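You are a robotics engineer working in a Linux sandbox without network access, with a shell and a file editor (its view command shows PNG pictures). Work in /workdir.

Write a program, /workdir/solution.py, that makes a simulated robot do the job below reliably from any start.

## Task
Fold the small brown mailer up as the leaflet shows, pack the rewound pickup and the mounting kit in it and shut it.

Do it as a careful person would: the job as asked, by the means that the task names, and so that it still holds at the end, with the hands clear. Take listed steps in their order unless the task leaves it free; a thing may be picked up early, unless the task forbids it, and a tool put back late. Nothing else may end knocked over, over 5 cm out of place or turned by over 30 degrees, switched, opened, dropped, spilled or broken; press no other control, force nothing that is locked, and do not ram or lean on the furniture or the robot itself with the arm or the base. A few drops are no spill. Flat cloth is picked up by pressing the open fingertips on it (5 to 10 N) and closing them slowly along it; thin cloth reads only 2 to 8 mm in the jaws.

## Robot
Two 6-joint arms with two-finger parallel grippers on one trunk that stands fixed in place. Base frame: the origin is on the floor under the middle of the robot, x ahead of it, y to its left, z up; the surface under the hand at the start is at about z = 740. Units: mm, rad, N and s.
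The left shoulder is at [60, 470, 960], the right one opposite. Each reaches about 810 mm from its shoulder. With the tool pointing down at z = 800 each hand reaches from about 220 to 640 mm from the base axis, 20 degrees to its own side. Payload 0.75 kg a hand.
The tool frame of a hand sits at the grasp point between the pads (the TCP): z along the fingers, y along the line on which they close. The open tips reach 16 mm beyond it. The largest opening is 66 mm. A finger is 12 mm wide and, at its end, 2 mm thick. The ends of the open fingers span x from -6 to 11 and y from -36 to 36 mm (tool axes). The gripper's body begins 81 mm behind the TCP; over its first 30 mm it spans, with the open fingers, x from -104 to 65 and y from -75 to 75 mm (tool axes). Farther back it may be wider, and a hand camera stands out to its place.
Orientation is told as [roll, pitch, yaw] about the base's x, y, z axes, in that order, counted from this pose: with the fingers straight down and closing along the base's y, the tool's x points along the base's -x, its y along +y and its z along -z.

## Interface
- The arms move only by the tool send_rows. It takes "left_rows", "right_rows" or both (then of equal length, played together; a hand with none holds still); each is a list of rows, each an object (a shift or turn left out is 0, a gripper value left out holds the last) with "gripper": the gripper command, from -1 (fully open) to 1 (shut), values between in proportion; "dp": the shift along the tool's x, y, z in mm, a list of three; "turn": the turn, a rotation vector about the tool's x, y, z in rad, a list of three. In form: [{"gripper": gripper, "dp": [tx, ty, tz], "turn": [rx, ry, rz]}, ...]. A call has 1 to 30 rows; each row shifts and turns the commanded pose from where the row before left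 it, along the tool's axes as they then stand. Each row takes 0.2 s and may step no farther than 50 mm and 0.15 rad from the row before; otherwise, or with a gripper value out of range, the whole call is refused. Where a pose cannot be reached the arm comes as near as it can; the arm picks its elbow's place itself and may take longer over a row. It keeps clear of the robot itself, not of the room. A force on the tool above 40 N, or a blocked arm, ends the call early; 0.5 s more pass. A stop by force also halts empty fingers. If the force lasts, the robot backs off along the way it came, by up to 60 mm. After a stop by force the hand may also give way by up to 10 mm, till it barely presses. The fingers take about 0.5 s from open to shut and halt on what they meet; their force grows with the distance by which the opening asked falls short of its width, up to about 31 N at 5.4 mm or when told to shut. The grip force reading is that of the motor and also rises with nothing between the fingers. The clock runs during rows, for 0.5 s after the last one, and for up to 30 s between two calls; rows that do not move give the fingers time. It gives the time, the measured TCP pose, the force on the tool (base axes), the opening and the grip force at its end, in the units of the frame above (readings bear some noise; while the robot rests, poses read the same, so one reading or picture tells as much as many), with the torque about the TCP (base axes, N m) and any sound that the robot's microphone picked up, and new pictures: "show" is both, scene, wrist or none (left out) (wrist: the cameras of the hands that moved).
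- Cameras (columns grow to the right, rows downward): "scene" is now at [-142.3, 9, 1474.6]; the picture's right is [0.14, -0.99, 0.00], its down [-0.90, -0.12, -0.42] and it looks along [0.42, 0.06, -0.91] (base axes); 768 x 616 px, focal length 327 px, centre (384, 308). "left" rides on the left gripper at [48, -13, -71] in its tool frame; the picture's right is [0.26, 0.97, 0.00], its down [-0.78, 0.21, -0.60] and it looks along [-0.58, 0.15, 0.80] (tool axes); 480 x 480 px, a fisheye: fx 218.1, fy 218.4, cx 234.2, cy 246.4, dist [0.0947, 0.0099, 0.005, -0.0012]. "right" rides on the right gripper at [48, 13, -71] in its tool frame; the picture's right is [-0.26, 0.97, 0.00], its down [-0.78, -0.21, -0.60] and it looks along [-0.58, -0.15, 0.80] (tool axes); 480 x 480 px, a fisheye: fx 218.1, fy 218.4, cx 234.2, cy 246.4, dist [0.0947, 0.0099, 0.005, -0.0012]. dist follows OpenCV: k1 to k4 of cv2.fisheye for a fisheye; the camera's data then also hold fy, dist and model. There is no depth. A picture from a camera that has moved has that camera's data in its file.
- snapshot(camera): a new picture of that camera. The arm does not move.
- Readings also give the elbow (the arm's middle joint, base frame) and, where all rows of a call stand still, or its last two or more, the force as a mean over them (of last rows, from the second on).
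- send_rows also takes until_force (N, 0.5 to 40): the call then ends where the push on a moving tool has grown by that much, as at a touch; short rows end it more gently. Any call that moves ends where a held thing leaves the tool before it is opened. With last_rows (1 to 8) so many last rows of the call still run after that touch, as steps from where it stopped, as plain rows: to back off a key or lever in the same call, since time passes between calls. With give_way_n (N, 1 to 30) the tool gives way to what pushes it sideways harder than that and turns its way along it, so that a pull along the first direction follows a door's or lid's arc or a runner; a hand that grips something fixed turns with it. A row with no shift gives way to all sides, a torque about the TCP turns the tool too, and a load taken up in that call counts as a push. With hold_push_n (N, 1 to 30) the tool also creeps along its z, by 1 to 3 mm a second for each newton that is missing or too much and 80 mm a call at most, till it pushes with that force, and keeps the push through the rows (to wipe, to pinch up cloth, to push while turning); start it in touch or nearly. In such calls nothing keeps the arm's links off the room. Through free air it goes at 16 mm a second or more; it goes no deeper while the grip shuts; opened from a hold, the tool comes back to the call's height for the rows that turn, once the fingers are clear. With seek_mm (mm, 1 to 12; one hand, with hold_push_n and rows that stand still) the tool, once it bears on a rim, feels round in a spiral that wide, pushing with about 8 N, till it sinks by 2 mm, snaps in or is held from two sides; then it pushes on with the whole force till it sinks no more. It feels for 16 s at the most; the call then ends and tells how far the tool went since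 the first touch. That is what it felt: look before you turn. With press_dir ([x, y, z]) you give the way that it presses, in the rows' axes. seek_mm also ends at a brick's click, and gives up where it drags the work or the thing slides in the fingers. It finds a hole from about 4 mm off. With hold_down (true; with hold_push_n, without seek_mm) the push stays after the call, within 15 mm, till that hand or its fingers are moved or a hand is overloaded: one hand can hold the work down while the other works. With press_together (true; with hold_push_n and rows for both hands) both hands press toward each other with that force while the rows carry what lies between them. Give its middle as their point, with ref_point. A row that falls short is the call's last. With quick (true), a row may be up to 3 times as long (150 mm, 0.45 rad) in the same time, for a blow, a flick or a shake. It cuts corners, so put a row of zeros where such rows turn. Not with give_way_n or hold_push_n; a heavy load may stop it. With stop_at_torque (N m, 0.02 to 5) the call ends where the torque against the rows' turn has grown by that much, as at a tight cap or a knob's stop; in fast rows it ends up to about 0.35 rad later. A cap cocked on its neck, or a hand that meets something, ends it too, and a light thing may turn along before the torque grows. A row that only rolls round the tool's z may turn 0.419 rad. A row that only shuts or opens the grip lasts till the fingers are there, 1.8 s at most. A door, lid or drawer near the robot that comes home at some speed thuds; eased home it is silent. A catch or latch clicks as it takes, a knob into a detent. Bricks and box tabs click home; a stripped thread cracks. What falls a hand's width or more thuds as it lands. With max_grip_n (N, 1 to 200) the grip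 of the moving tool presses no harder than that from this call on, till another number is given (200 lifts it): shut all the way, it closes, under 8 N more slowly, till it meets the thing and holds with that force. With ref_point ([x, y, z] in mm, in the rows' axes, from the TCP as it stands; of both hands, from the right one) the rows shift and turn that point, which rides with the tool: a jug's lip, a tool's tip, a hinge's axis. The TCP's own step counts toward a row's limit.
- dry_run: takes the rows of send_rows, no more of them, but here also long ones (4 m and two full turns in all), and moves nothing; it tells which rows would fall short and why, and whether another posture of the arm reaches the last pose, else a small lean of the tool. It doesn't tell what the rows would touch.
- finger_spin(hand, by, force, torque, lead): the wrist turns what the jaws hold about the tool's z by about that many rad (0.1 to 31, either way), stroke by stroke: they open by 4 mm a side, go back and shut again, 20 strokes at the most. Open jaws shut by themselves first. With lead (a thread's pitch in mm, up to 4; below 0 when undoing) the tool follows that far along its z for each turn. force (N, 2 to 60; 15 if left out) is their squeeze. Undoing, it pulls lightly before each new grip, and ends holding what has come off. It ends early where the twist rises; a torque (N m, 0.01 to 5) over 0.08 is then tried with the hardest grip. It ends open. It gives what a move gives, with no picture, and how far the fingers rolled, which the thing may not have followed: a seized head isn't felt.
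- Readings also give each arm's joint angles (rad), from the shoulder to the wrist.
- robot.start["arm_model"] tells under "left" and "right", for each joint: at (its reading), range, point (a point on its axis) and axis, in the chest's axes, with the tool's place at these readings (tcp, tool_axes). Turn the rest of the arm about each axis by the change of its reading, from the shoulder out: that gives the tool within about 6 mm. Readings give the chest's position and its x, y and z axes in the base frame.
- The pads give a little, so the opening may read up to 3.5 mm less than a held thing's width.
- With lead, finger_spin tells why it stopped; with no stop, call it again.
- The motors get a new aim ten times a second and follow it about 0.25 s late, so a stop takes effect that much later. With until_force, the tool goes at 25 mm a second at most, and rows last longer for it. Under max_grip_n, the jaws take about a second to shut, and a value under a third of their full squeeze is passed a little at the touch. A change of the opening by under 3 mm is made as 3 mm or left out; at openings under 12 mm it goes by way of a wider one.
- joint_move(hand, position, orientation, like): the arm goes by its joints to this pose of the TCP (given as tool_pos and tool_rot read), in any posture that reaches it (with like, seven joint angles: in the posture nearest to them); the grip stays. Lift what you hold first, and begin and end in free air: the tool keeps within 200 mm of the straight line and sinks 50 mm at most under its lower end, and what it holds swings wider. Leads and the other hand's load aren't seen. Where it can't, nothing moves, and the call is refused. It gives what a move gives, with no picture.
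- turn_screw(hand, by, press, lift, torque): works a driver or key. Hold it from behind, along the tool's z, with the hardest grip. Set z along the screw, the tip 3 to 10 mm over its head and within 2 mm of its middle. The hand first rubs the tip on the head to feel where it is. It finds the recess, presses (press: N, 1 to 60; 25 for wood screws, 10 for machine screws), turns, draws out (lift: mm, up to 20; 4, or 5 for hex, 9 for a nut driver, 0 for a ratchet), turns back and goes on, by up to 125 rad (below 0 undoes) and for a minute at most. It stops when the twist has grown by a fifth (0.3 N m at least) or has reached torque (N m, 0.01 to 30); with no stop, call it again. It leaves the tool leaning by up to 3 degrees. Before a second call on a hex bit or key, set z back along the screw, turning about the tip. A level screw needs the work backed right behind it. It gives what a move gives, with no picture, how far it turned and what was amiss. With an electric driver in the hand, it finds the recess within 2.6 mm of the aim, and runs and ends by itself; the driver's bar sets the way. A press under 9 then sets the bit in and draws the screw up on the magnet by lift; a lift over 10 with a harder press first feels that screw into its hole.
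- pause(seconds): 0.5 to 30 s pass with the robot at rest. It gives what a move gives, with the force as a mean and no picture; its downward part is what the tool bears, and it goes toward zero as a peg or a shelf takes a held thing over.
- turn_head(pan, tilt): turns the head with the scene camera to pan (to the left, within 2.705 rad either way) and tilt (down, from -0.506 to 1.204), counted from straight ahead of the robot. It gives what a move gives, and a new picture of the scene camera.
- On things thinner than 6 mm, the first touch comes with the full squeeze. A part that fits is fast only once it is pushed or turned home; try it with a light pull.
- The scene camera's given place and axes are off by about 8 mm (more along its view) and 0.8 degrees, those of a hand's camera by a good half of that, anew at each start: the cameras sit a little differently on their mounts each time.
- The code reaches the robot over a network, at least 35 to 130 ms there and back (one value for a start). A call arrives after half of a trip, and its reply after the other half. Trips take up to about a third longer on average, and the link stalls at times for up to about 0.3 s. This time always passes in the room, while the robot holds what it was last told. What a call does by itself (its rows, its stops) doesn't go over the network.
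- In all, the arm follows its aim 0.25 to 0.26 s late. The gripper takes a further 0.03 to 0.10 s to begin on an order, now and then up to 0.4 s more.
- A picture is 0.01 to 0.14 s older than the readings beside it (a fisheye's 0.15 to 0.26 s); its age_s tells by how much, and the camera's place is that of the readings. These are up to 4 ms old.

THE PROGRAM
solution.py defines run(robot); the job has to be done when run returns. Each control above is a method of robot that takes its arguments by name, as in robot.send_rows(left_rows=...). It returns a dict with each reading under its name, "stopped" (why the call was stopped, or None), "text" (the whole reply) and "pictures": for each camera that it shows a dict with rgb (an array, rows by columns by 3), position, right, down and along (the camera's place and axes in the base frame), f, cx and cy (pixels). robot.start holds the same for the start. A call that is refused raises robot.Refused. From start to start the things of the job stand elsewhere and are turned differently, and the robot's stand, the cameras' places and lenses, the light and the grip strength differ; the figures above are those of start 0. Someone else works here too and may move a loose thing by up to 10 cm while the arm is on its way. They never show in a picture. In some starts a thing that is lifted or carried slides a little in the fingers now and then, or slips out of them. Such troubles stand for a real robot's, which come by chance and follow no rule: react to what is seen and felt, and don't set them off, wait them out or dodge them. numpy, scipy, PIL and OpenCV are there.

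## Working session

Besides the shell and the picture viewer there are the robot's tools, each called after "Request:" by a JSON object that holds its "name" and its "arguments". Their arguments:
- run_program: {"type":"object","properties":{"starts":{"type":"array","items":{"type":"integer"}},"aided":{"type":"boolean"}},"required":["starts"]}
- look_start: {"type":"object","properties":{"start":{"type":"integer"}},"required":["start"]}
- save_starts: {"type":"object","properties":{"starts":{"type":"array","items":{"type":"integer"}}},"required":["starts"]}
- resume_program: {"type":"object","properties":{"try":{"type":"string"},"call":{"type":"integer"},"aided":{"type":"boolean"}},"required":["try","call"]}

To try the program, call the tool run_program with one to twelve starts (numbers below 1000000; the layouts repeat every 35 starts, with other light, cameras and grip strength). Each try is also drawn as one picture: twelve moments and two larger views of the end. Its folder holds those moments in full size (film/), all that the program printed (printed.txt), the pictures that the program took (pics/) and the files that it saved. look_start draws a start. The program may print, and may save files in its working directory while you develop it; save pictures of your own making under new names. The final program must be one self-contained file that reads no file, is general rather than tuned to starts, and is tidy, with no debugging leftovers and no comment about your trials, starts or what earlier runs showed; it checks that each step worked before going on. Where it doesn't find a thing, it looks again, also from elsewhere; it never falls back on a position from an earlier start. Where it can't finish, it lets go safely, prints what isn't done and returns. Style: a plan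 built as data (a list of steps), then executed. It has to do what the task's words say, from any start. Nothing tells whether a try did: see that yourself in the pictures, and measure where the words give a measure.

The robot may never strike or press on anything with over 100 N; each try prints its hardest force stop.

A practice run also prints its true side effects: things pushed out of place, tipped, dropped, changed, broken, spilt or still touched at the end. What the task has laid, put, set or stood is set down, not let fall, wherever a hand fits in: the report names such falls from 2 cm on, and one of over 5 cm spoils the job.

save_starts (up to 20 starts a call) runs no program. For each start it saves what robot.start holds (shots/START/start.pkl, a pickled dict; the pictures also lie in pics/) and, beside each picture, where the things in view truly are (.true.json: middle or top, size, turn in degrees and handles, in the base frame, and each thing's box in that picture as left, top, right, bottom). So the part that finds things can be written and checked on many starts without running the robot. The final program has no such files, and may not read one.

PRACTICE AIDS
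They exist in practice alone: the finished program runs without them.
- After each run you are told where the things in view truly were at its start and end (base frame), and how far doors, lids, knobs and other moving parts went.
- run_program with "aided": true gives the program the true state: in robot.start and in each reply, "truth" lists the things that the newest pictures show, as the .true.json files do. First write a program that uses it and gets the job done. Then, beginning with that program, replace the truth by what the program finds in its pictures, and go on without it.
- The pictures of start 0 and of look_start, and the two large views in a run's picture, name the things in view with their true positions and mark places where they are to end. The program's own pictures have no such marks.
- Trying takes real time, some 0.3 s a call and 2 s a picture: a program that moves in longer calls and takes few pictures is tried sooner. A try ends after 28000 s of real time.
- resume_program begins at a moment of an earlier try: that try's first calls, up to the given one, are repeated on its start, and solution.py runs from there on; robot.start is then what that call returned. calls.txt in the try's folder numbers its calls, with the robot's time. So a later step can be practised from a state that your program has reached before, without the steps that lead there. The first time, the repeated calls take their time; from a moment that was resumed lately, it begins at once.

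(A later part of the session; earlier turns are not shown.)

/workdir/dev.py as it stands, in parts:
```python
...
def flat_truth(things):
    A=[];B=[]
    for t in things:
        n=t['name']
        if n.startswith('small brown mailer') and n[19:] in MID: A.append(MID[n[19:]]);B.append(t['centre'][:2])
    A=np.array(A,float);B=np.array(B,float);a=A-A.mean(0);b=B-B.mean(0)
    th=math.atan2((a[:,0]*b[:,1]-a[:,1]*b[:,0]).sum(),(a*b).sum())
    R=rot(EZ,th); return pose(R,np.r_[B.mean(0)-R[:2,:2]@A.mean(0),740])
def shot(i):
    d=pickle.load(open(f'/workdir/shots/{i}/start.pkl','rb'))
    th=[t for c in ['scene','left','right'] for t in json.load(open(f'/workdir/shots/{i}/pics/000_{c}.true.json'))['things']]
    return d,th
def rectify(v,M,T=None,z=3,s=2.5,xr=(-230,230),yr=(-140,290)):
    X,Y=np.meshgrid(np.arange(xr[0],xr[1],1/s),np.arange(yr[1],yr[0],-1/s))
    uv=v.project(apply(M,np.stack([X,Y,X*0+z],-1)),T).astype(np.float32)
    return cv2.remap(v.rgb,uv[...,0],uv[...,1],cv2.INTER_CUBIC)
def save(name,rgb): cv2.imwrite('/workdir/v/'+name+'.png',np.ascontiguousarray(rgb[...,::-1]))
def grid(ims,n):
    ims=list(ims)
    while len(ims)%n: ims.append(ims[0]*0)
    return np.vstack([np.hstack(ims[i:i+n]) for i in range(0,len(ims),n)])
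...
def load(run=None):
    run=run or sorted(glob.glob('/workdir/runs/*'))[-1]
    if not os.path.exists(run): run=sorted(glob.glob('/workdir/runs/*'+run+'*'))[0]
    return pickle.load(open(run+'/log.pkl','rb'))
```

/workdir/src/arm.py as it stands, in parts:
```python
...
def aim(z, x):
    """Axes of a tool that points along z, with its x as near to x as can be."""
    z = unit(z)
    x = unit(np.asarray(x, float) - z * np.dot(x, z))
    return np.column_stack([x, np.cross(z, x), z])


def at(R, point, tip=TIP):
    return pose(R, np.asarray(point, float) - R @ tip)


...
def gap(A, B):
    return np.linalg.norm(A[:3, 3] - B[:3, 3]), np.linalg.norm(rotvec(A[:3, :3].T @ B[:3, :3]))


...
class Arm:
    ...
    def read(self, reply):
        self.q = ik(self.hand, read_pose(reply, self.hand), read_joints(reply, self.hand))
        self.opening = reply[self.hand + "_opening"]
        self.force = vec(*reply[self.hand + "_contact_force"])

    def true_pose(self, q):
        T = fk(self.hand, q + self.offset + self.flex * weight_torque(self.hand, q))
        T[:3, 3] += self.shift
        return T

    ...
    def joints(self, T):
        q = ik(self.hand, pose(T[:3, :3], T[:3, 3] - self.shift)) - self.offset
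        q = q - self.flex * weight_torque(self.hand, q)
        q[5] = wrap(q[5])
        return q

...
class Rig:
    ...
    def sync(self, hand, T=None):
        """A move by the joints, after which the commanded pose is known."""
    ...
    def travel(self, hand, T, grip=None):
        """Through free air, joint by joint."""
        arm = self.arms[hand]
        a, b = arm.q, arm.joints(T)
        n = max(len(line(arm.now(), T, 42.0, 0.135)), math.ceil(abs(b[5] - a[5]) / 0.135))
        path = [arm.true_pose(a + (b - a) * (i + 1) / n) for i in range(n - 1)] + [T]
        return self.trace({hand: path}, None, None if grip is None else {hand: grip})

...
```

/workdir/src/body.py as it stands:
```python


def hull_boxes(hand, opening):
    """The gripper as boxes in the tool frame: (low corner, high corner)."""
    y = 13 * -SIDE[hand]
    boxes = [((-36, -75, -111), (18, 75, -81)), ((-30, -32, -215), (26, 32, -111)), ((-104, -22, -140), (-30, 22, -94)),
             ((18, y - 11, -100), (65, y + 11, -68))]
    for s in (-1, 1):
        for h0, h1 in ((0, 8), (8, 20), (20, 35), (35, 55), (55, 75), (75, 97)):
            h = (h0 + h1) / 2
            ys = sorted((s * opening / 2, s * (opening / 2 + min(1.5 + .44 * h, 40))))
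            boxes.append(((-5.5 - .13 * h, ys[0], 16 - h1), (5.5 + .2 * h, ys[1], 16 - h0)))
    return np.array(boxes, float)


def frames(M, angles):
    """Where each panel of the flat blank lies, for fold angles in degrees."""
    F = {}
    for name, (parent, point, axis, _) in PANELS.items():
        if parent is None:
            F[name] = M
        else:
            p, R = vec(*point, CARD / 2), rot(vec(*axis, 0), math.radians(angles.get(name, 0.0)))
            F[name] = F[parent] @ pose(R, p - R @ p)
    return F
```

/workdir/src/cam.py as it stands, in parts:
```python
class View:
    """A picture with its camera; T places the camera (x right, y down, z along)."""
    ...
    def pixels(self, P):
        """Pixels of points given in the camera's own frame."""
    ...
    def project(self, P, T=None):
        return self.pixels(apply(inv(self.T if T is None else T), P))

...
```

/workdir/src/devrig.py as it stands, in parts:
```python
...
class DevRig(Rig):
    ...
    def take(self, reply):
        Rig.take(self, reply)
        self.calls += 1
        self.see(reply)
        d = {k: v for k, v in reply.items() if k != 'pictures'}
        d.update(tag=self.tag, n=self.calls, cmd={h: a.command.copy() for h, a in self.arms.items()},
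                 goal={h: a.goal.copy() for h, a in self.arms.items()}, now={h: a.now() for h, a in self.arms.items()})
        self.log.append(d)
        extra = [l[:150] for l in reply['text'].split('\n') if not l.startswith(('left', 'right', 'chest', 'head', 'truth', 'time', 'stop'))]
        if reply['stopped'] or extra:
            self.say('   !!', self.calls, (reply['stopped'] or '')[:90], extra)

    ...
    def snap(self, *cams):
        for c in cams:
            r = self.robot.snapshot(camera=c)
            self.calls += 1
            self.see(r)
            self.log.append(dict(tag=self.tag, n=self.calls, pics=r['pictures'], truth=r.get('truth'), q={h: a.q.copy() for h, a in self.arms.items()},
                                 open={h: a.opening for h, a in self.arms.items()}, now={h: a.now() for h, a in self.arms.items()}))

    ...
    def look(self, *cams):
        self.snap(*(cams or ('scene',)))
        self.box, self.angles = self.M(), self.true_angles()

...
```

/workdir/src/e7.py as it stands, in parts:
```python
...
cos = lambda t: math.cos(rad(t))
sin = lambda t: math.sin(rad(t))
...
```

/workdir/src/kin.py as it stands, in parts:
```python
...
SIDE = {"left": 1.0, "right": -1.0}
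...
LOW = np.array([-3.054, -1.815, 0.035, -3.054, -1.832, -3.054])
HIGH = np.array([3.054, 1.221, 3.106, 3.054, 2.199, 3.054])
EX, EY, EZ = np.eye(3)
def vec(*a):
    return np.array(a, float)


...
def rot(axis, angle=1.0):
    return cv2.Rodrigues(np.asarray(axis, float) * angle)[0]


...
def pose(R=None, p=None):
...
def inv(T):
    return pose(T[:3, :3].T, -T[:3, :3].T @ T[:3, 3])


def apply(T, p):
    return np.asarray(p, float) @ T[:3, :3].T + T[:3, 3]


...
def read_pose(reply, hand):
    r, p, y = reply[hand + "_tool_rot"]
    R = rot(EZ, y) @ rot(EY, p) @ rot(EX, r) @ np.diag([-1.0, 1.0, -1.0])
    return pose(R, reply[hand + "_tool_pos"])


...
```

```bash
cd /workdir; cat src/e8.py; cat mk dry o dev.py flatfit.py an2.py pics.py
```

```text
BASE, FLAP = (69, 0, lean(49), OUT, 30), (134, 0, lean(44), OUT, 60)
STEPS = [(begin,), (board, -330), (drag, 308, 20, -90), (ready, 'left', -BACK), (hold, 'right', 69, 15, lean(47), OUT, 60),
         (lift_ear, 'left', 'back'), (hold, 'right', *FLAP), (fold_wall, 'left', 'back'), (unhold, 'right'), (drag, 385, 15, -90, (150, 0)), (ready, 'left', -BACK),
         (hold, 'right', 69, -27, lean(47), OUT, 46), (lift_ear, 'left', 'front'), (hold, 'right', *FLAP), (fold_wall, 'left', 'front'),
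         (ready, 'left', BACK), (sweep_ear, 'left', 'front'), (sweep_ear, 'left', 'back'), (prop_wall, 'left', 'back'), (prop_wall, 'left', 'front'), (hold, 'right', *BASE), (ready, 'left', BACK), (lift_side, 'left'), (roll_side, 'left'), (ready, 'left', -OUT), (unhold, 'right'), (hold_front, 'left'),
         (ready, 'right', BACK), (sweep_ear, 'right', 'front'), (sweep_ear, 'right', 'back'), (lift_side, 'right'), (roll_side, 'right'),
         (ready, 'right', -BACK), (sweep_wing, 'right'), (free_front, 'left'), (park, 'left'), (park, 'right'), (pack, 'mounting kit', -21, 8), (pack, 'rewound pickup', 27, 12),
         (ready, 'right', -OUT), (hold_front, 'right'), (ready, 'left', -BACK), (sweep_wing, 'left'), (fold_tuck,), (backstop, 'right'), (shut, 'left')]
#!/usr/bin/env python3
"""mk [-r RUN CALL] files... : builds solution.py; -r embeds the rig's state at that call for resume_program"""
import sys, pickle, glob, base64, py_compile
a = sys.argv[1:]; state = None
if a[0] == '-r':
    L = pickle.load(open(sorted(glob.glob('/workdir/runs/*' + a[1] + '*'))[0] + '/log.pkl', 'rb'))
    state = [d for d in L if d.get('call') == int(a[2])][-1]['state']; a = a[3:]
s = ''.join(open('/workdir/src/' + f).read() for f in a)
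if any('dev' in f for f in a):
    s += '\nSTATE = %r\n' % (base64.b64encode(state) if state else None)
open('/workdir/solution.py', 'w').write(s); py_compile.compile('/workdir/solution.py', doraise=True)
#!/usr/bin/env python3
"""offline check of the steps in solution.py"""
import sys, os, pickle, json, types
os.chdir('/tmp')
exec(compile(open('/workdir/solution.py').read(), 'solution.py', 'exec'))
start = pickle.load(open('/workdir/shots/7/start.pkl', 'rb'))
start['truth'] = json.load(open('/workdir/shots/7/pics/000_scene.true.json'))['things']
start['time'] = 0
SEEN = set()
class Dry(DevRig):
    dry = True
    def say(self, *a):
        s = ' '.join(str(x) for x in a)
        if s.startswith('--'): self.head = s.split('[')[0]
        elif s.startswith('   ??'):
            k = self.head + s.split()[1]
            if k not in SEEN: print(self.head, s[5:])
            SEEN.add(k)
    def wait(self, s): pass
    def snap(self, *c): pass
    def rep(self, tag, hand, *a):
        if str(self.step) in sys.argv[1:]:
            T = self.arms[hand].goal; o = self.arms[OTHER[hand]]
            print('     ', tag, hand[0], 'q', self.arms[hand].q.round(2), 'tip', apply(inv(self.box) @ T, TIP).round(), *clashes(hand, T, self.arms[hand].opening, None, (o.hand, o.goal, o.opening)))
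    def look(self, *c):
        if self.box is None: self.box, self.angles = self.M(), self.true_angles()
    def sync(self, hand, T=None):
        a = self.arms[hand]
        if T is not None: a.q, a.goal = a.joints(T), T
    def play(self, commands, grips=None, rest=0, **o):
        for h in commands: self.arms[h].q = self.arms[h].joints(self.arms[h].goal)
        for h, g in (grips or {}).items(): self.arms[h].opening = (1 - g) * 33
        return True
Dry(types.SimpleNamespace(start=start)).steps(STEPS)
#!/bin/bash
cat $(ls -d /workdir/runs/* | tail -1)/out.txt | sed -e "s/array([^)]*)/v/g" | cut -c1-${1:-200}
import pickle, json, glob, os
exec(open('/workdir/src/kin.py').read()); exec(open('/workdir/src/cam.py').read())
np.set_printoptions(precision=2,suppress=True,linewidth=200)
MID={'':(0,0),'back wall':(0,81),'front wall':(0,-80.8),'left back ear':(-102.4,79.5),'left front ear':(-102.4,-79.5),'right back ear':(102.4,79.5),'right front ear':(102.4,-79.5),
'left inner wall':(-177.7,0),'right inner wall':(177.7,0),'left outer wall':(-113,0),'right outer wall':(113,0),'left wall top':(-145.7,0),'right wall top':(145.7,0),'lid':(0,160.4),'left lid wing':(-93.3,160.8),'right lid wing':(93.3,160.8),'tuck flap':(0,236)}
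def flat_truth(things):
    A=[];B=[]
    for t in things:
        n=t['name']
        if n.startswith('small brown mailer') and n[19:] in MID: A.append(MID[n[19:]]);B.append(t['centre'][:2])
    A=np.array(A,float);B=np.array(B,float);a=A-A.mean(0);b=B-B.mean(0)
    th=math.atan2((a[:,0]*b[:,1]-a[:,1]*b[:,0]).sum(),(a*b).sum())
    R=rot(EZ,th); return pose(R,np.r_[B.mean(0)-R[:2,:2]@A.mean(0),740])
def shot(i):
    d=pickle.load(open(f'/workdir/shots/{i}/start.pkl','rb'))
    th=[t for c in ['scene','left','right'] for t in json.load(open(f'/workdir/shots/{i}/pics/000_{c}.true.json'))['things']]
    return d,th
def rectify(v,M,T=None,z=3,s=2.5,xr=(-230,230),yr=(-140,290)):
    X,Y=np.meshgrid(np.arange(xr[0],xr[1],1/s),np.arange(yr[1],yr[0],-1/s))
    uv=v.project(apply(M,np.stack([X,Y,X*0+z],-1)),T).astype(np.float32)
    return cv2.remap(v.rgb,uv[...,0],uv[...,1],cv2.INTER_CUBIC)
def save(name,rgb): cv2.imwrite('/workdir/v/'+name+'.png',np.ascontiguousarray(rgb[...,::-1]))
def grid(ims,n):
    ims=list(ims)
    while len(ims)%n: ims.append(ims[0]*0)
    return np.vstack([np.hstack(ims[i:i+n]) for i in range(0,len(ims),n)])
exec(open('/workdir/src/model.py').read())
exec(open('/workdir/src/arm.py').read())
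def load(run=None):
    run=run or sorted(glob.glob('/workdir/runs/*'))[-1]
    if not os.path.exists(run): run=sorted(glob.glob('/workdir/runs/*'+run+'*'))[0]
    return pickle.load(open(run+'/log.pkl','rb'))
exec(open('/workdir/dev.py').read())
from scipy.ndimage import map_coordinates, gaussian_filter
def outline_samples(step=5):
    S=4;im=np.zeros((500*S,500*S),np.uint8)
    for n,(_,_,_,o) in PANELS.items(): cv2.fillPoly(im,[np.int32((np.array(o)+[250,200])*S)],1)
    im=cv2.morphologyEx(im,cv2.MORPH_CLOSE,np.ones((13,13)))
    P=[];N=[]
    for n,(_,_,_,o) in PANELS.items():
        o=np.array(o,float)
        for a,b in zip(o,np.roll(o,-1,0)):
            l=np.linalg.norm(b-a);t=(b-a)/l;nn=vec(t[1],-t[0]);k=max(1,int(l/step))
            for u in (np.arange(k)+.5)/k:
                p=a+u*(b-a);q=np.int32((p+nn*1.5+[250,200])*S)
                if not im[q[1],q[0]]: P.append(p);N.append(nn)
    return np.c_[P,np.zeros(len(P))],np.c_[N,np.zeros(len(P))]
OP,ON=outline_samples()
def feat(rgb):
    f=gaussian_filter(rgb.astype(np.float32),(0.8,0.8,0))
    R,G,B=f[...,0],f[...,1],f[...,2]
    hue=(G-B)/np.maximum(R-B,12)
    ok=(R>55)&(R-B>25)
    return hue,np.log(G+8),cv2.erode(ok.astype(np.uint8),np.ones((3,3))).astype(np.float32)
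def fit(v,C,sched=(28,20,14,9,6,4,3,3)):
    """C: camera in mailer frame"""
    hue,lg,ok=feat(v.rgb);C0=C.copy()
    for w in sched:
        P=OP.copy();P[:,2]=np.where(((C[:3,3]-P)*ON).sum(1)>0,0.0,3.0)*0+3
        uv=v.project(P,C);t=v.project(P+np.cross(EZ,ON),C)-uv;n=np.c_[-t[:,1],t[:,0]];n/=np.linalg.norm(n,axis=1)[:,None]
        n*=np.sign(((v.project(P+ON,C)-uv)*n).sum(1))[:,None]
        s=np.arange(-w-4,w+4.1,.5);tt=np.c_[-n[:,1],n[:,0]]
        def samp(im): return np.mean([map_coordinates(im,np.moveaxis((uv[:,None]+k*tt[:,None]+s[None,:,None]*n[:,None])[...,::-1],-1,0),order=1) for k in(-1.5,0,1.5)],0)
        H,Lg,O=samp(hue),samp(lg),samp(ok)
        k=2 if w<8 else 5
        d=lambda A,k:A[:,8-k:A.shape[1]-8-k]-A[:,8+k:A.shape[1]-8+k]
        resp=np.clip(d(H,k),-.1,.12)*6+np.clip(d(Lg,k),-.3,.4)*(1.5 if w<8 else .5)
        resp*=(d(H,7)>0.03)*(O[:,:-16]>.9)*(O[:,16:]>.9)
        i=resp.argmax(1);sc=resp.max(1);off=s[8:-8][i]
        good=(sc>.18)&(np.abs(off)<w)
        if good.sum()<15: return None,0,0
        J=np.stack([((v.project(P,C@pose(rot(e[3:]),e[:3]))-uv)*n).sum(1) for e in np.diag([1,1,1,.01,.01,.01])*.1],1)*10
        x=np.zeros(6)
        for it in range(8):
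            r=off-J@x;W=good/(1+(r/max(w/(1+it),.7))**2)**2
            x=np.linalg.solve(J.T@(J*W[:,None])+np.eye(6)*.02,J.T@(W*off))
        C=C@pose(rot(x[3:]*.01),x[:3])
    inl=good&(np.abs(r)<1.2)
    cov=np.linalg.inv(J[inl].T@J[inl]+np.eye(6)*1e-4)
    return C,inl.sum(),np.sqrt(np.diag(cov)).max()
def fit_multi(v,C,Ttool):
    best=(None,0,0)
    rng=np.random.default_rng(0)
    for k in range(8):
        D=Ttool@pose(rot(rng.normal(size=3)*.04*(k>0)),rng.normal(size=3)*4*(k>0))@inv(Ttool)
        r=fit(v,D@C)
        if r[1]>best[1]: best=r
    return best
if __name__=='__main__':
    out={};acc=[]
    for run in ('004_start7','004_start15','004_start42'):
        L=pickle.load(open(f'runs/{run}/log.pkl','rb'));M=flat_truth(L[0]['truth']);out[run]=[]
        for d in L:
            for c,p in d['pics'].items():
                if c=='scene':continue
                v=View(p);Tt=inv(M)@read_pose(d,c)
                C,n,sd=fit_multi(v,inv(M)@v.T,Tt)
                if C is None: continue
                out[run].append(dict(hand=c,C=M@C,n=n,sd=sd,read=read_pose(d,c),cam=v.T,pic=p,M=M,opening=d[c+'_opening']))
    pickle.dump(out,open('fits.pkl','wb'))
    for run,o in out.items():
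        if run!='004_start15': continue
        for f in o:
            Tt=f['C']@inv(f['cam'])@f['read']
            print(run,f['hand'],f['n'],'%.1f'%f['sd'],'dp',Tt[:3,3]-f['read'][:3,3],'drot(tool,deg)',np.degrees(rotvec(f['read'][:3,:3].T@Tt[:3,:3])),'q',ik(f['hand'],f['read']))
exec(open('/workdir/dev.py').read())
from scipy.optimize import least_squares
out=pickle.load(open('fits.pkl','rb'))
def grav(h,q):
    T,ax,pt=chain(h,q)
    ms=[(0.8,(pt[1]+pt[2])/2,1),(0.9,(pt[2]+pt[3])/2,2),(0.9,pt[3]+T[:3,2]*90,4)]
    return np.array([sum(m*9.81e-3*np.dot(ax[j],np.cross(p-pt[j],-EZ)) for m,p,k in ms if k>=j) for j in range(6)])
for run,o in out.items():
  for h in SIDE:
    F=[f for f in o if f['hand']==h and f['n']>90 and f['sd']<1.3]
    for f in F: f['q']=ik(h,f['read']);f['g']=grav(h,f['q']);f['X']=inv(f['read'])@f['cam']
    X=F[1]['X']
    def res(x,mode):
        r=[]
        for f in F:
            q=f['q']+x[:6]*.01+(f['g']*x[12:18]*.01 if mode>0 else 0)
            C=fk(h,q)@X@pose(rot(x[9:12]*.01),x[6:9])
            A,B=C@inv(X),f['C']@inv(X)
            r.append(np.r_[B[:3,3]-A[:3,3]-(x[18:21] if mode>1 else 0),np.degrees(rotvec(B[:3,:3]@A[:3,:3].T))*2.5])
        return np.array(r)
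    for mode in (0,1,2):
        s=least_squares(lambda x:np.r_[res(x,mode).ravel(),x[:6]/4,x[6:9]/4,x[9:12]/1,x[12:18]/2,x[18:]/5],np.zeros(21),loss='soft_l1')
        r=res(s.x,mode);x=s.x
        print(run[4:],h,len(F),mode,'off',x[:6],'cam',x[6:12],'g',x[[13,14,15,16]],x[18:],'\n      res',r.std(0)/[1,1,1,2.5,2.5,2.5])
  print(np.std([(inv(f['read'])@f['cam'])[:3,3] for f in F],0),X[:3,3])
acc=0;W=0
for run,o in out.items():
    for f in o:
        if f['n']<110: continue
        v=View(f['pic']);im=rectify(v,f['M'],f['C'],s=5,xr=(-220,220),yr=(-120,270)).astype(np.float32)
        Xg,Yg=np.meshgrid(np.arange(-220,220,.2),np.arange(270,-120,-.2));c=apply(inv(f['M']),f['C'][:3,3])
        d2=(Xg-c[0])**2+(Yg-c[1])**2+c[2]**2
        w=(im[...,0]>90)*(c[2]/d2**1.5*1e4)**2
        acc=acc+im*w[...,None];W=W+w
acc=acc+acc[:,::-1];W=W+W[:,::-1]
im=np.uint8(np.clip((acc/(W[...,None]+1e-9)-[100,60,20])*2,0,255))
for n,(_,_,_,o) in PANELS.items():
    for p in o: cv2.circle(im,(int((p[0]+220)*5),int((270-p[1])*5)),2,(0,0,255),-1)
save('a',im[:,1050:])
exec(open('/workdir/dev.py').read())
import sys
L=load(sys.argv[1] if sys.argv[1]!='-' else None);ims=[]
S=int(sys.argv[3]) if len(sys.argv)>3 else 400
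for i,d in enumerate(L):
    for c,p in d.get('pics',{}).items():
        im=p['rgb']
        if c=='scene':
            u=View(p).project([350,190,790]).astype(int);im=im[max(u[1]-130,0):max(u[1]-130,0)+240,u[0]-120:u[0]+120]
        im=cv2.resize(im,(S,S),interpolation=cv2.INTER_AREA if c!='scene' else cv2.INTER_CUBIC).copy()
        cv2.putText(im,'%d %s %s'%(d.get('n',i+1),c[0],d['tag']),(3,16),0,.55,(0,255,255),2);ims.append(im)
a,b=(sys.argv[2].split(':') if len(sys.argv)>2 else ('',''))
ims=ims[int(a or 0):int(b or 999)]
save('a',grid(ims,max(1,min(len(ims),1700//S))))
```

View /workdir/start0/pics/000_scene.png

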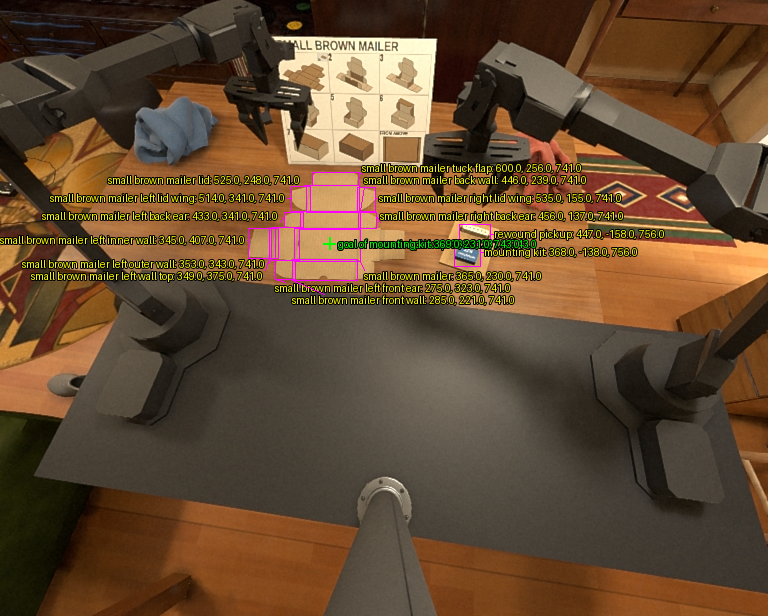

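```bash
cd /workdir; cat > /tmp/ov.py <<'E'
exec(open('/workdir/dev.py').read())
ims=[]
for i in range(35):
    d,th=shot(i);v=View(d['pictures']['scene'])
    M=pose(rot(EZ,-math.pi/2),(0,0,740))
    im=rectify(v,M,z=0,s=.27,xr=(-600,600),yr=(130,830)).copy()
    cv2.putText(im,str(i),(3,16),0,.55,(0,255,255),2);ims.append(im)
save('a',grid(ims,5))
E
python3 /tmp/ov.py
```

```text
(no output)
```

View /workdir/v/a.png

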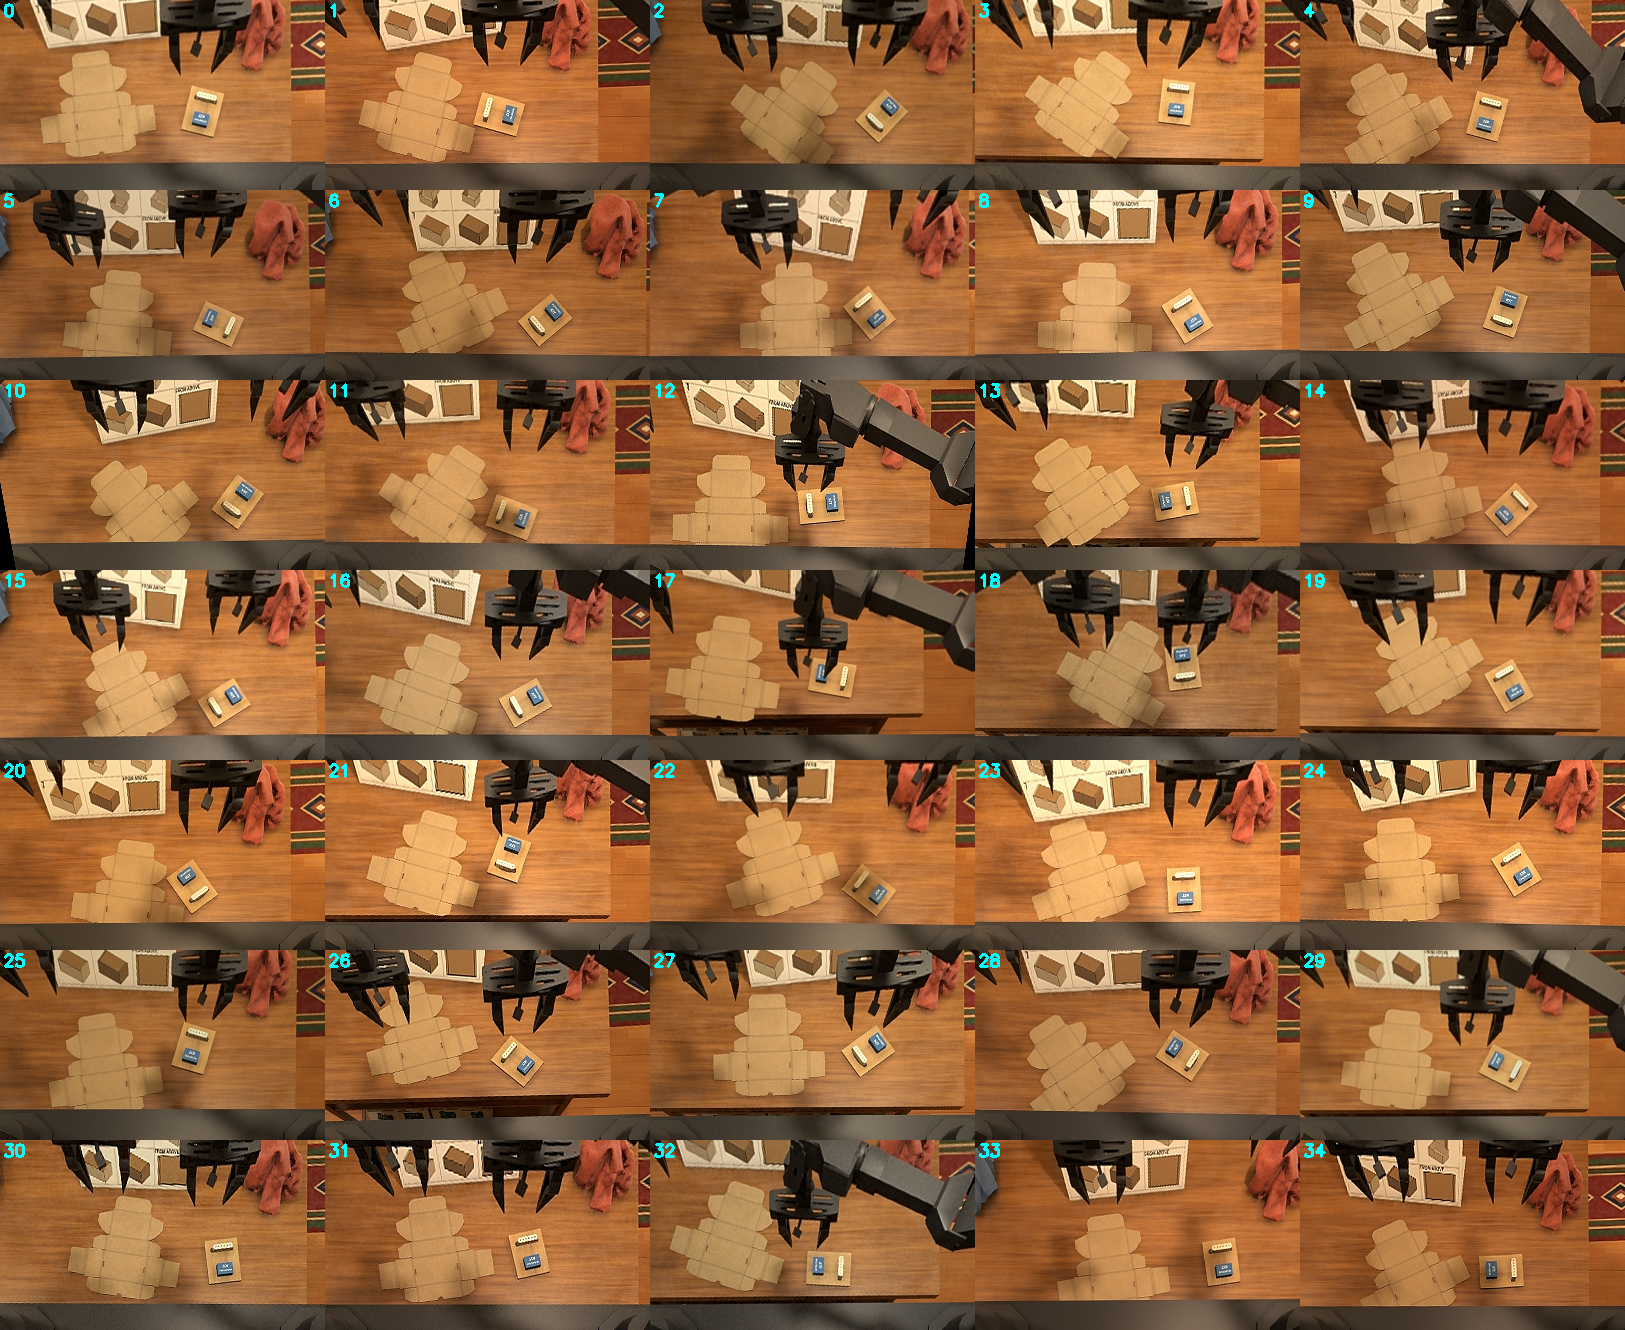

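```bash
cd /workdir; cat > /tmp/ls.py <<'E'
exec(open('/workdir/dev.py').read())
for r in sorted(glob.glob('runs/0[345]*')):
    try: L=load(r)
    except Exception: continue
    print(r[5:8],' '.join('%s%s'%(d['n'],c[0]) for d in L for c in d.get('pics',{})))
E
python3 /tmp/ls.py; du -sh runs; df -h /workdir | tail -1
cat > /tmp/v.py <<'E'
exec(open('/workdir/dev.py').read())
ims=[]
for r in ('054','044','038','041'):
    L=load(r)
    P=[(d,c,p) for d in L for c,p in d.get('pics',{}).items()][-3:]
    for d,c,p in P:
        im=p['rgb']
        if c=='scene':
            u=View(p).project([385,15,770]).astype(int);im=cv2.resize(im[u[1]-80:u[1]+80,u[0]-80:u[0]+80],(480,480),interpolation=cv2.INTER_CUBIC)
        ims.append(im)
save('a',grid(ims[:9],3))
E
python3 /tmp/v.py
```

```text
030 27s 45s 46s 62s 64s 70s 76s 77s 78l 79r
031 28s 45s 56s 66s 76s 86s 87l 88r
032 28s 45s 46s 58s 59s 63s 65s 82s 87s 99s
033 28s 45s 46s 58s 59s 63s 65s 82s 87s 99s 100l 101r
034 28s 45s 50s 62s 64s 71s 77s 94s 99s 111s 114s 123s 137s 156s 157s 172s 173l
035 157s 170s 171l 172r
036 157s 172s 173l
037 157s 166s 167l 168r
038 157s 169s 170l 171r
039 50s 62s 64s 70s 75s 92s 97s 109s 112s 121s 135s 154s 155s 173s 174l
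040 112s 121s 128s 133s 145s 164s 165s 183s 184l
041 185s 195s 196l
042 185s 199s 200l
043 185s 201s 202l
044 185s 202s 203l 204r
045 185s 186r 190s 191r
046 185s 197s 198l 199r
047 165s 182s 188s 197s 204s 225s 226s 240s 241l 242r
048 181s 187s 192s 193l 194r
049 165s 184s 190s 199s 206s 227s 228s
050 246s 259s 264s 277s 293s 294s 310s 313s 320s 321l 322r
051 246s 259s 277s 278s 295s 298s 304s 312s 325s 326l 327r
052 312s 328s 332s 349s 350l 351r
053 328s 332s 349s 350l 351r
054 328s 332s 348s 349l 350r
1.2G	runs
/dev/vda        252G  2.8G   79G   4% /
```

View /workdir/v/a.png

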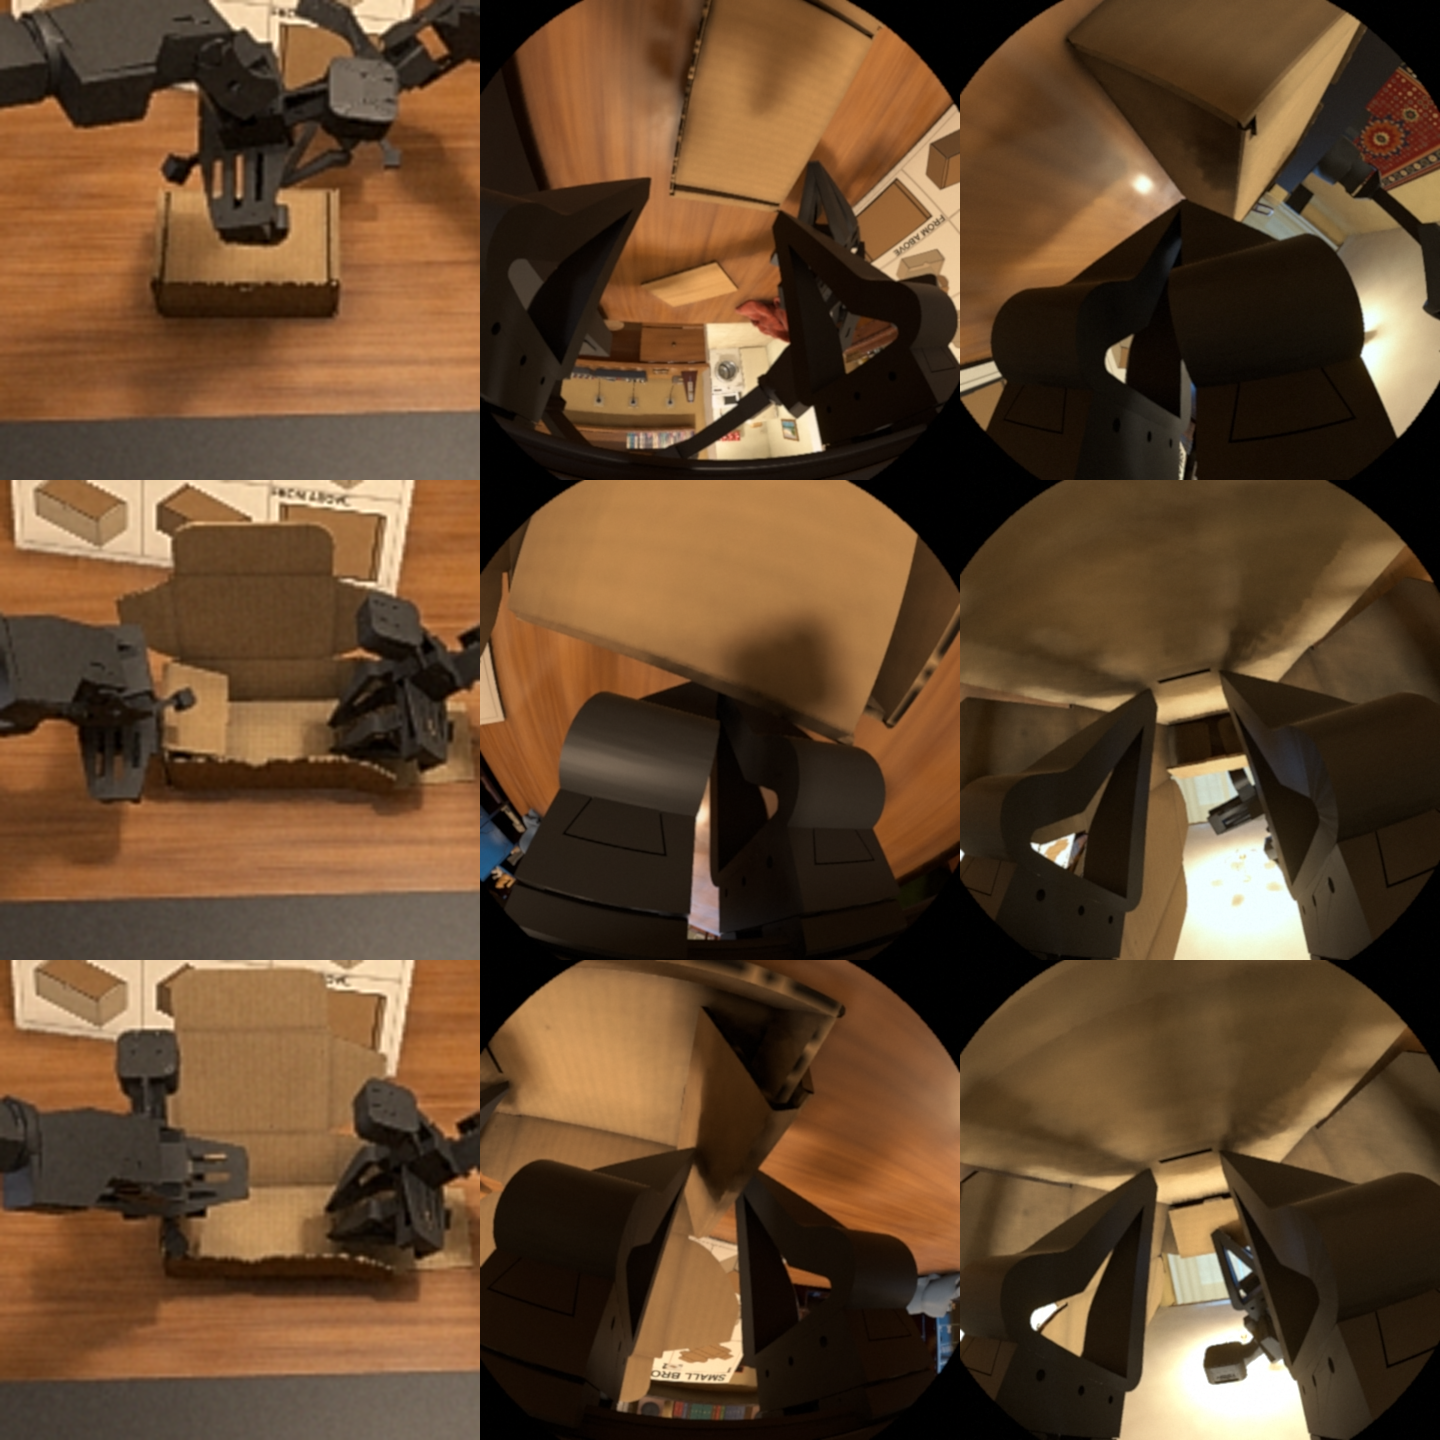

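```bash
cd /workdir; cat > /tmp/ov.py <<'E'
exec(open('/workdir/dev.py').read())
ims=[]
for i in (0,2,6,7,9,10,11,22,17,18,25,34):
    d,th=shot(i);v=View(d['pictures']['scene'])
    p=[t for t in th if t['name']=='rewound pickup'][0];k=[t for t in th if t['name']=='mounting kit'][0]
    if i in(0,11,22): print(i,p,k,[t for t in th if 'mailer' not in t['name'] and t not in (p,k)][:3])
    c=(vec(*p['centre'])+k['centre'])/2
    M=pose(rot(EZ,-math.pi/2),(c[0],c[1],740))
    im=rectify(v,M,z=16,s=1.3,xr=(-130,130),yr=(-130,130)).copy()
    cv2.putText(im,str(i),(3,16),0,.55,(0,255,255),2);ims.append(im)
L=load('051')
save('a',grid(ims,4))
E
python3 /tmp/ov.py
```

```text
0 {'name': 'rewound pickup', 'centre': [447.0, -158.0, 756.0], 'size': [84.0, 22.0, 17.0], 'yaw': 76.0, 'tilt': 0, 'foot_top_z': [748.0, 765.0], 'box': [459, 224, 490, 240]} {'name': 'mounting kit', 'centre': [368.0, -138.0, 756.0], 'size': [56.0, 40.0, 16.0], 'yaw': 76.0, 'tilt': 0, 'foot_top_z': [748.0, 764.0], 'box': [454, 244, 480, 266]} [{'name': 'rewound pickup', 'centre': [447.0, -158.0, 756.0], 'size': [84.0, 22.0, 17.0], 'yaw': 76.0, 'tilt': 0, 'foot_top_z': [748.0, 765.0], 'box': [-40, 103, 8, 150]}, {'name': 'mounting kit', 'centre': [368.0, -138.0, 756.0], 'size': [56.0, 40.0, 16.0], 'yaw': 76.0, 'tilt': 0, 'foot_top_z': [748.0, 764.0], 'box': [-30, 59, 7, 109]}, {'name': 'rewound pickup', 'centre': [447.0, -158.0, 756.0], 'size': [84.0, 22.0, 17.0], 'yaw': 76.0, 'tilt': 0, 'foot_top_z': [748.0, 765.0], 'box': [196, 217, 239, 230]}]
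11 {'name': 'rewound pickup', 'centre': [330.0, -51.0, 756.0], 'size': [84.0, 22.0, 17.0], 'yaw': 160.0, 'tilt': 0, 'foot_top_z': [748.0, 765.0], 'box': [423, 226, 444, 260]} {'name': 'mounting kit', 'centre': [302.0, -128.0, 756.0], 'size': [56.0, 40.0, 16.0], 'yaw': 160.0, 'tilt': 0, 'foot_top_z': [748.0, 764.0], 'box': [454, 241, 483, 272]} [{'name': 'order board', 'centre': [315.0, -92.0, 744.0], 'size': [120.0, 160.0, 8.0], 'yaw': 160.0, 'tilt': 0, 'foot_top_z': [740.0, 748.0], 'box': [405, 217, 496, 290]}, {'name': 'rewound pickup', 'centre': [330.0, -51.0, 756.0], 'size': [84.0, 22.0, 17.0], 'yaw': 160.0, 'tilt': 0, 'foot_top_z': [748.0, 765.0], 'box': [4, 10, 62, 91]}, {'name': 'mounting kit', 'centre': [302.0, -128.0, 756.0], 'size': [56.0, 40.0, 16.0], 'yaw': 160.0, 'tilt': 0, 'foot_top_z': [748.0, 764.0], 'box': [-15, 9, 23, 62]}]
22 {'name': 'rewound pickup', 'centre': [366.0, -168.0, 756.0], 'size': [84.0, 22.0, 17.0], 'yaw': 143.0, 'tilt': 0, 'foot_top_z': [748.0, 765.0], 'box': [462, 360, 485, 385]} {'name': 'mounting kit', 'centre': [317.0, -233.0, 756.0], 'size': [56.0, 40.0, 16.0], 'yaw': 143.0, 'tilt': 0, 'foot_top_z': [748.0, 764.0], 'box': [488, 378, 516, 406]} [{'name': 'order board', 'centre': [340.0, -203.0, 744.0], 'size': [120.0, 160.0, 8.0], 'yaw': 143.0, 'tilt': 0, 'foot_top_z': [740.0, 748.0], 'box': [447, 351, 529, 423]}, {'name': 'rewound pickup', 'centre': [366.0, -168.0, 756.0], 'size': [84.0, 22.0, 17.0], 'yaw': 143.0, 'tilt': 0, 'foot_top_z': [748.0, 765.0], 'box': [48, 81, 87, 127]}, {'name': 'mounting kit', 'centre': [317.0, -233.0, 756.0], 'size': [56.0, 40.0, 16.0], 'yaw': 143.0, 'tilt': 0, 'foot_top_z': [748.0, 764.0], 'box': [7, 36, 63, 103]}]
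```

View /workdir/v/a.png

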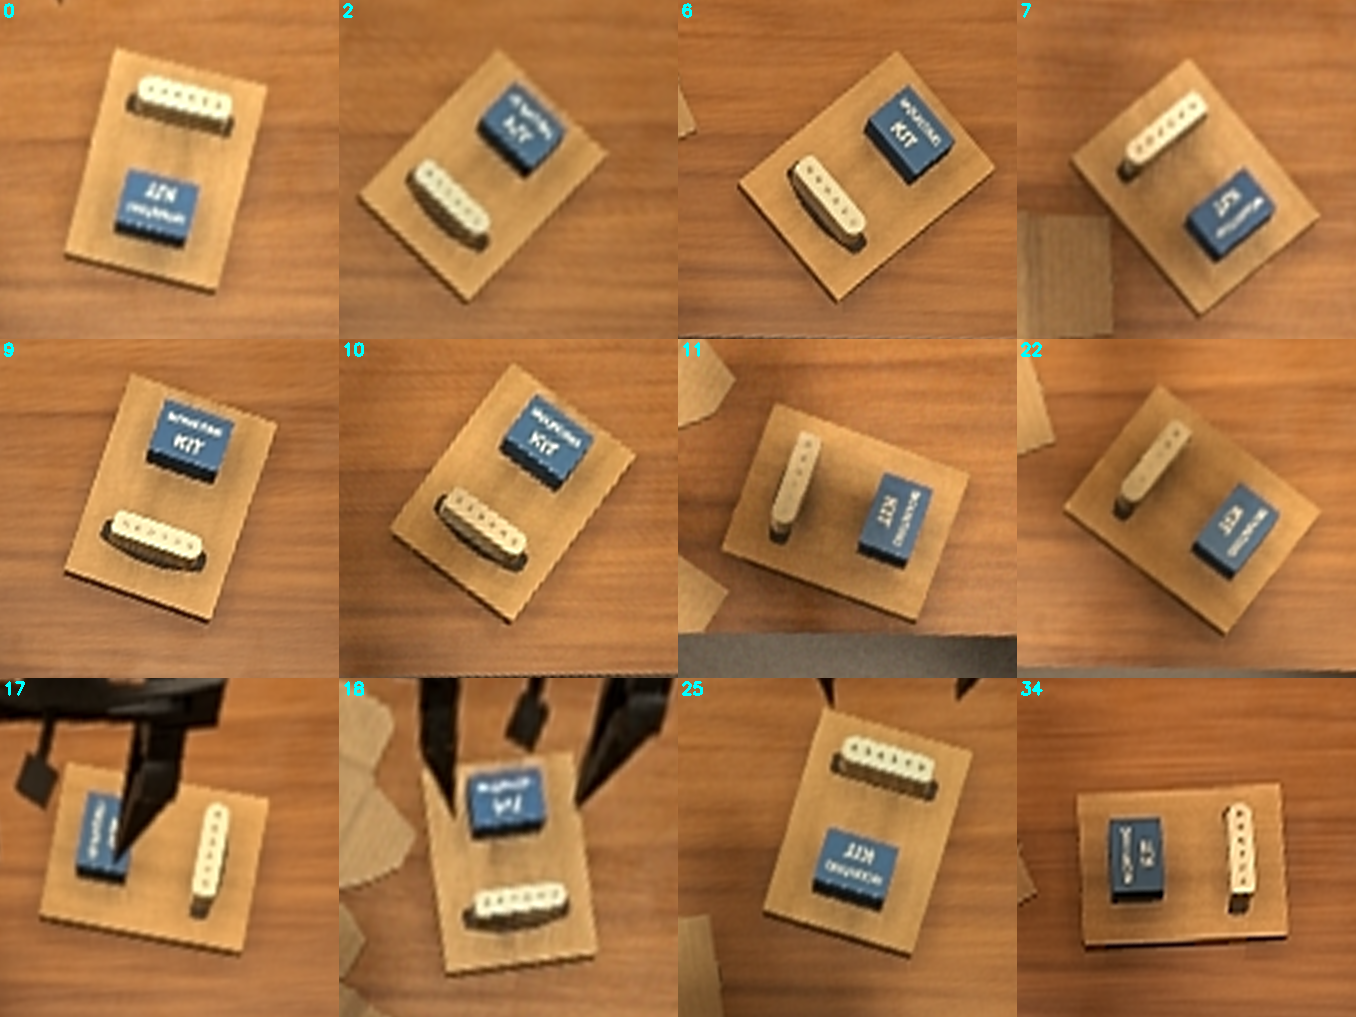

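```bash
cd /workdir
cat > /tmp/l.py <<'E'
exec(open('/workdir/dev.py').read())
for i in range(35):
    d,th=shot(i);M=flat_truth(th);k=[t for t in th if t['name']=='mounting kit'][0];p=[t for t in th if t['name']=='rewound pickup'][0]
    print(i,M[:2,3].round(),round(math.degrees(math.atan2(M[1,0],M[0,0]))),((vec(*k['centre'])*.55+vec(*p['centre'])*.45)[:2]).round(),k['yaw'],end=' | ' if i%3<2 else '\n')
print({t['name'] for i in range(35) for t in shot(i)[1] if 'mailer' not in t['name']})
E
python3 /tmp/l.py
cat > src/c1.py <<'E'


def run(robot):
    G = DevRig(robot)
    G.look()
    rng = np.random.default_rng(1)
    G.angles = {}
    for h in SIDE:
        G.sync(h, at(aim(-EZ, -EY * SIDE[h]), (330, 330 * SIDE[h], 930)))
    G.look()
    try:
        for h in SIDE:
            a = G.arms[h]
            X = inv(read_pose(robot.start, h)) @ View(robot.start['pictures'][h]).T
            poses = []
            while len(poses) < 36:
                s = SIDE[h]
                out, back, roll = rng.uniform(-5, 55), rng.uniform(-30, 25), rng.uniform(-3.14, 3.14)
                n = math.hypot(out, back)
                z = -vec(back / n * math.sin(math.radians(n)), s * out / n * math.sin(math.radians(n)), math.cos(math.radians(n)))
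                R = aim(z, EX) @ rot(EZ, roll)
                T = at(R, (rng.uniform(290, 450), s * rng.uniform(-60, 170) + 20, rng.uniform(810, 880)))
                q = a.joints(T)
                C = T @ X
                if gap(a.true_pose(q), T)[0] > 1 or q[2] < .4 or (q < LOW + .15).any() or (q > HIGH - .15).any() or q[4] < .3:
                    continue
                K = apply(T, np.array([list(itertools.product(*zip(*b))) for b in hull_boxes(h, 66)]))
                if K[..., 2].min() < 795 or np.maximum(K[..., 0] - 170, K[..., 2] - 833).min() < 55 or K[..., 0].max() > 540:
                    continue
                P = apply(inv(C) @ G.box, np.array([(0, 0, 0), (-150, 0, 0), (150, 0, 0), (0, 200, 0), (100, 100, 0), (-100, 100, 0), (100, -100, 0), (-100, -100, 0)]))
                uv = View(robot.start['pictures'][h]).pixels(P)
                if ((np.linalg.norm(uv - 240, axis=1) < 225) & (uv[:, 1] < 250)).sum() < 5:
                    continue
                poses.append((q, T))
            while poses:
                q, T = poses.pop(int(np.argmin([np.abs(q - a.q).max() for q, T in poses])))
                G.travel(h, T, grip=-1 if len(poses) % 3 else 1)
                G.snap(h)
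            G.travel(h, at(aim(-EZ, -EY * SIDE[h]), (330, 330 * SIDE[h], 930)))
        G.look()
    finally:
        G.save()
E
./mk kin.py cam.py model.py body.py arm.py devrig.py c1.py
```

```text
0 [365. 230.] -84 [ 404. -147.] 76.0 | 1 [354. 240.] -105 [393. -58.] 164.0 | 2 [355.  94.] -126 [ 397. -274.] -134.0
3 [396. 228.] -124 [ 452. -140.] 84.0 | 4 [332. 243.] -61 [389. -85.] 75.0 | 5 [289. 170.] -96 [ 338. -216.] -25.0
6 [340. 142.] -65 [ 348. -197.] -139.0 | 7 [302.  68.] -88 [ 375. -203.] 130.0 | 8 [281. 155.] -93 [ 345. -179.] 121.0
9 [360. 234.] -62 [ 366. -155.] -108.0 | 10 [280.  57.] -51 [ 361. -272.] -127.0 | 11 [327. 196.] -122 [315. -93.] 160.0
12 [280. 304.] -90 [365. -22.] -174.0 | 13 [371. 176.] -57 [ 383. -147.] 10.0 | 14 [342. 125.] -77 [ 344. -189.] 44.0
15 [327. 102.] -64 [ 344. -224.] -148.0 | 16 [325. 238.] -110 [ 335. -146.] -151.0 | 17 [395. 322.] -99 [429. -79.] -11.0
18 [394. 104.] -119 [ 474. -164.] -83.0 | 19 [438. 120.] -60 [ 402. -176.] 120.0 | 20 [260. 135.] -98 [ 351. -103.] -54.0
21 [376. 239.] -105 [464. -84.] -110.0 | 22 [374. 113.] -72 [ 339. -204.] 143.0 | 23 [334. 183.] -71 [ 334. -165.] 93.0
24 [330. 216.] -84 [ 415. -201.] 123.0 | 25 [305. 223.] -82 [439. -96.] 73.0 | 26 [479. 239.] -77 [ 426. -119.] 139.0
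27 [404. 157.] -89 [ 452. -210.] -144.0 | 28 [328. 201.] -55 [ 431. -163.] -33.0 | 29 [369. 263.] -96 [ 405. -151.] -27.0
30 [359. 163.] -99 [ 378. -206.] 97.0 | 31 [347. 172.] -82 [ 400. -165.] 103.0 | 32 [403. 312.] -108 [346. -60.] -3.0
33 [274. 107.] -83 [ 356. -288.] 98.0 | 34 [287. 180.] -66 [ 349. -140.] 3.0 | {'rewound pickup', 'order board', 'mounting kit'}
```

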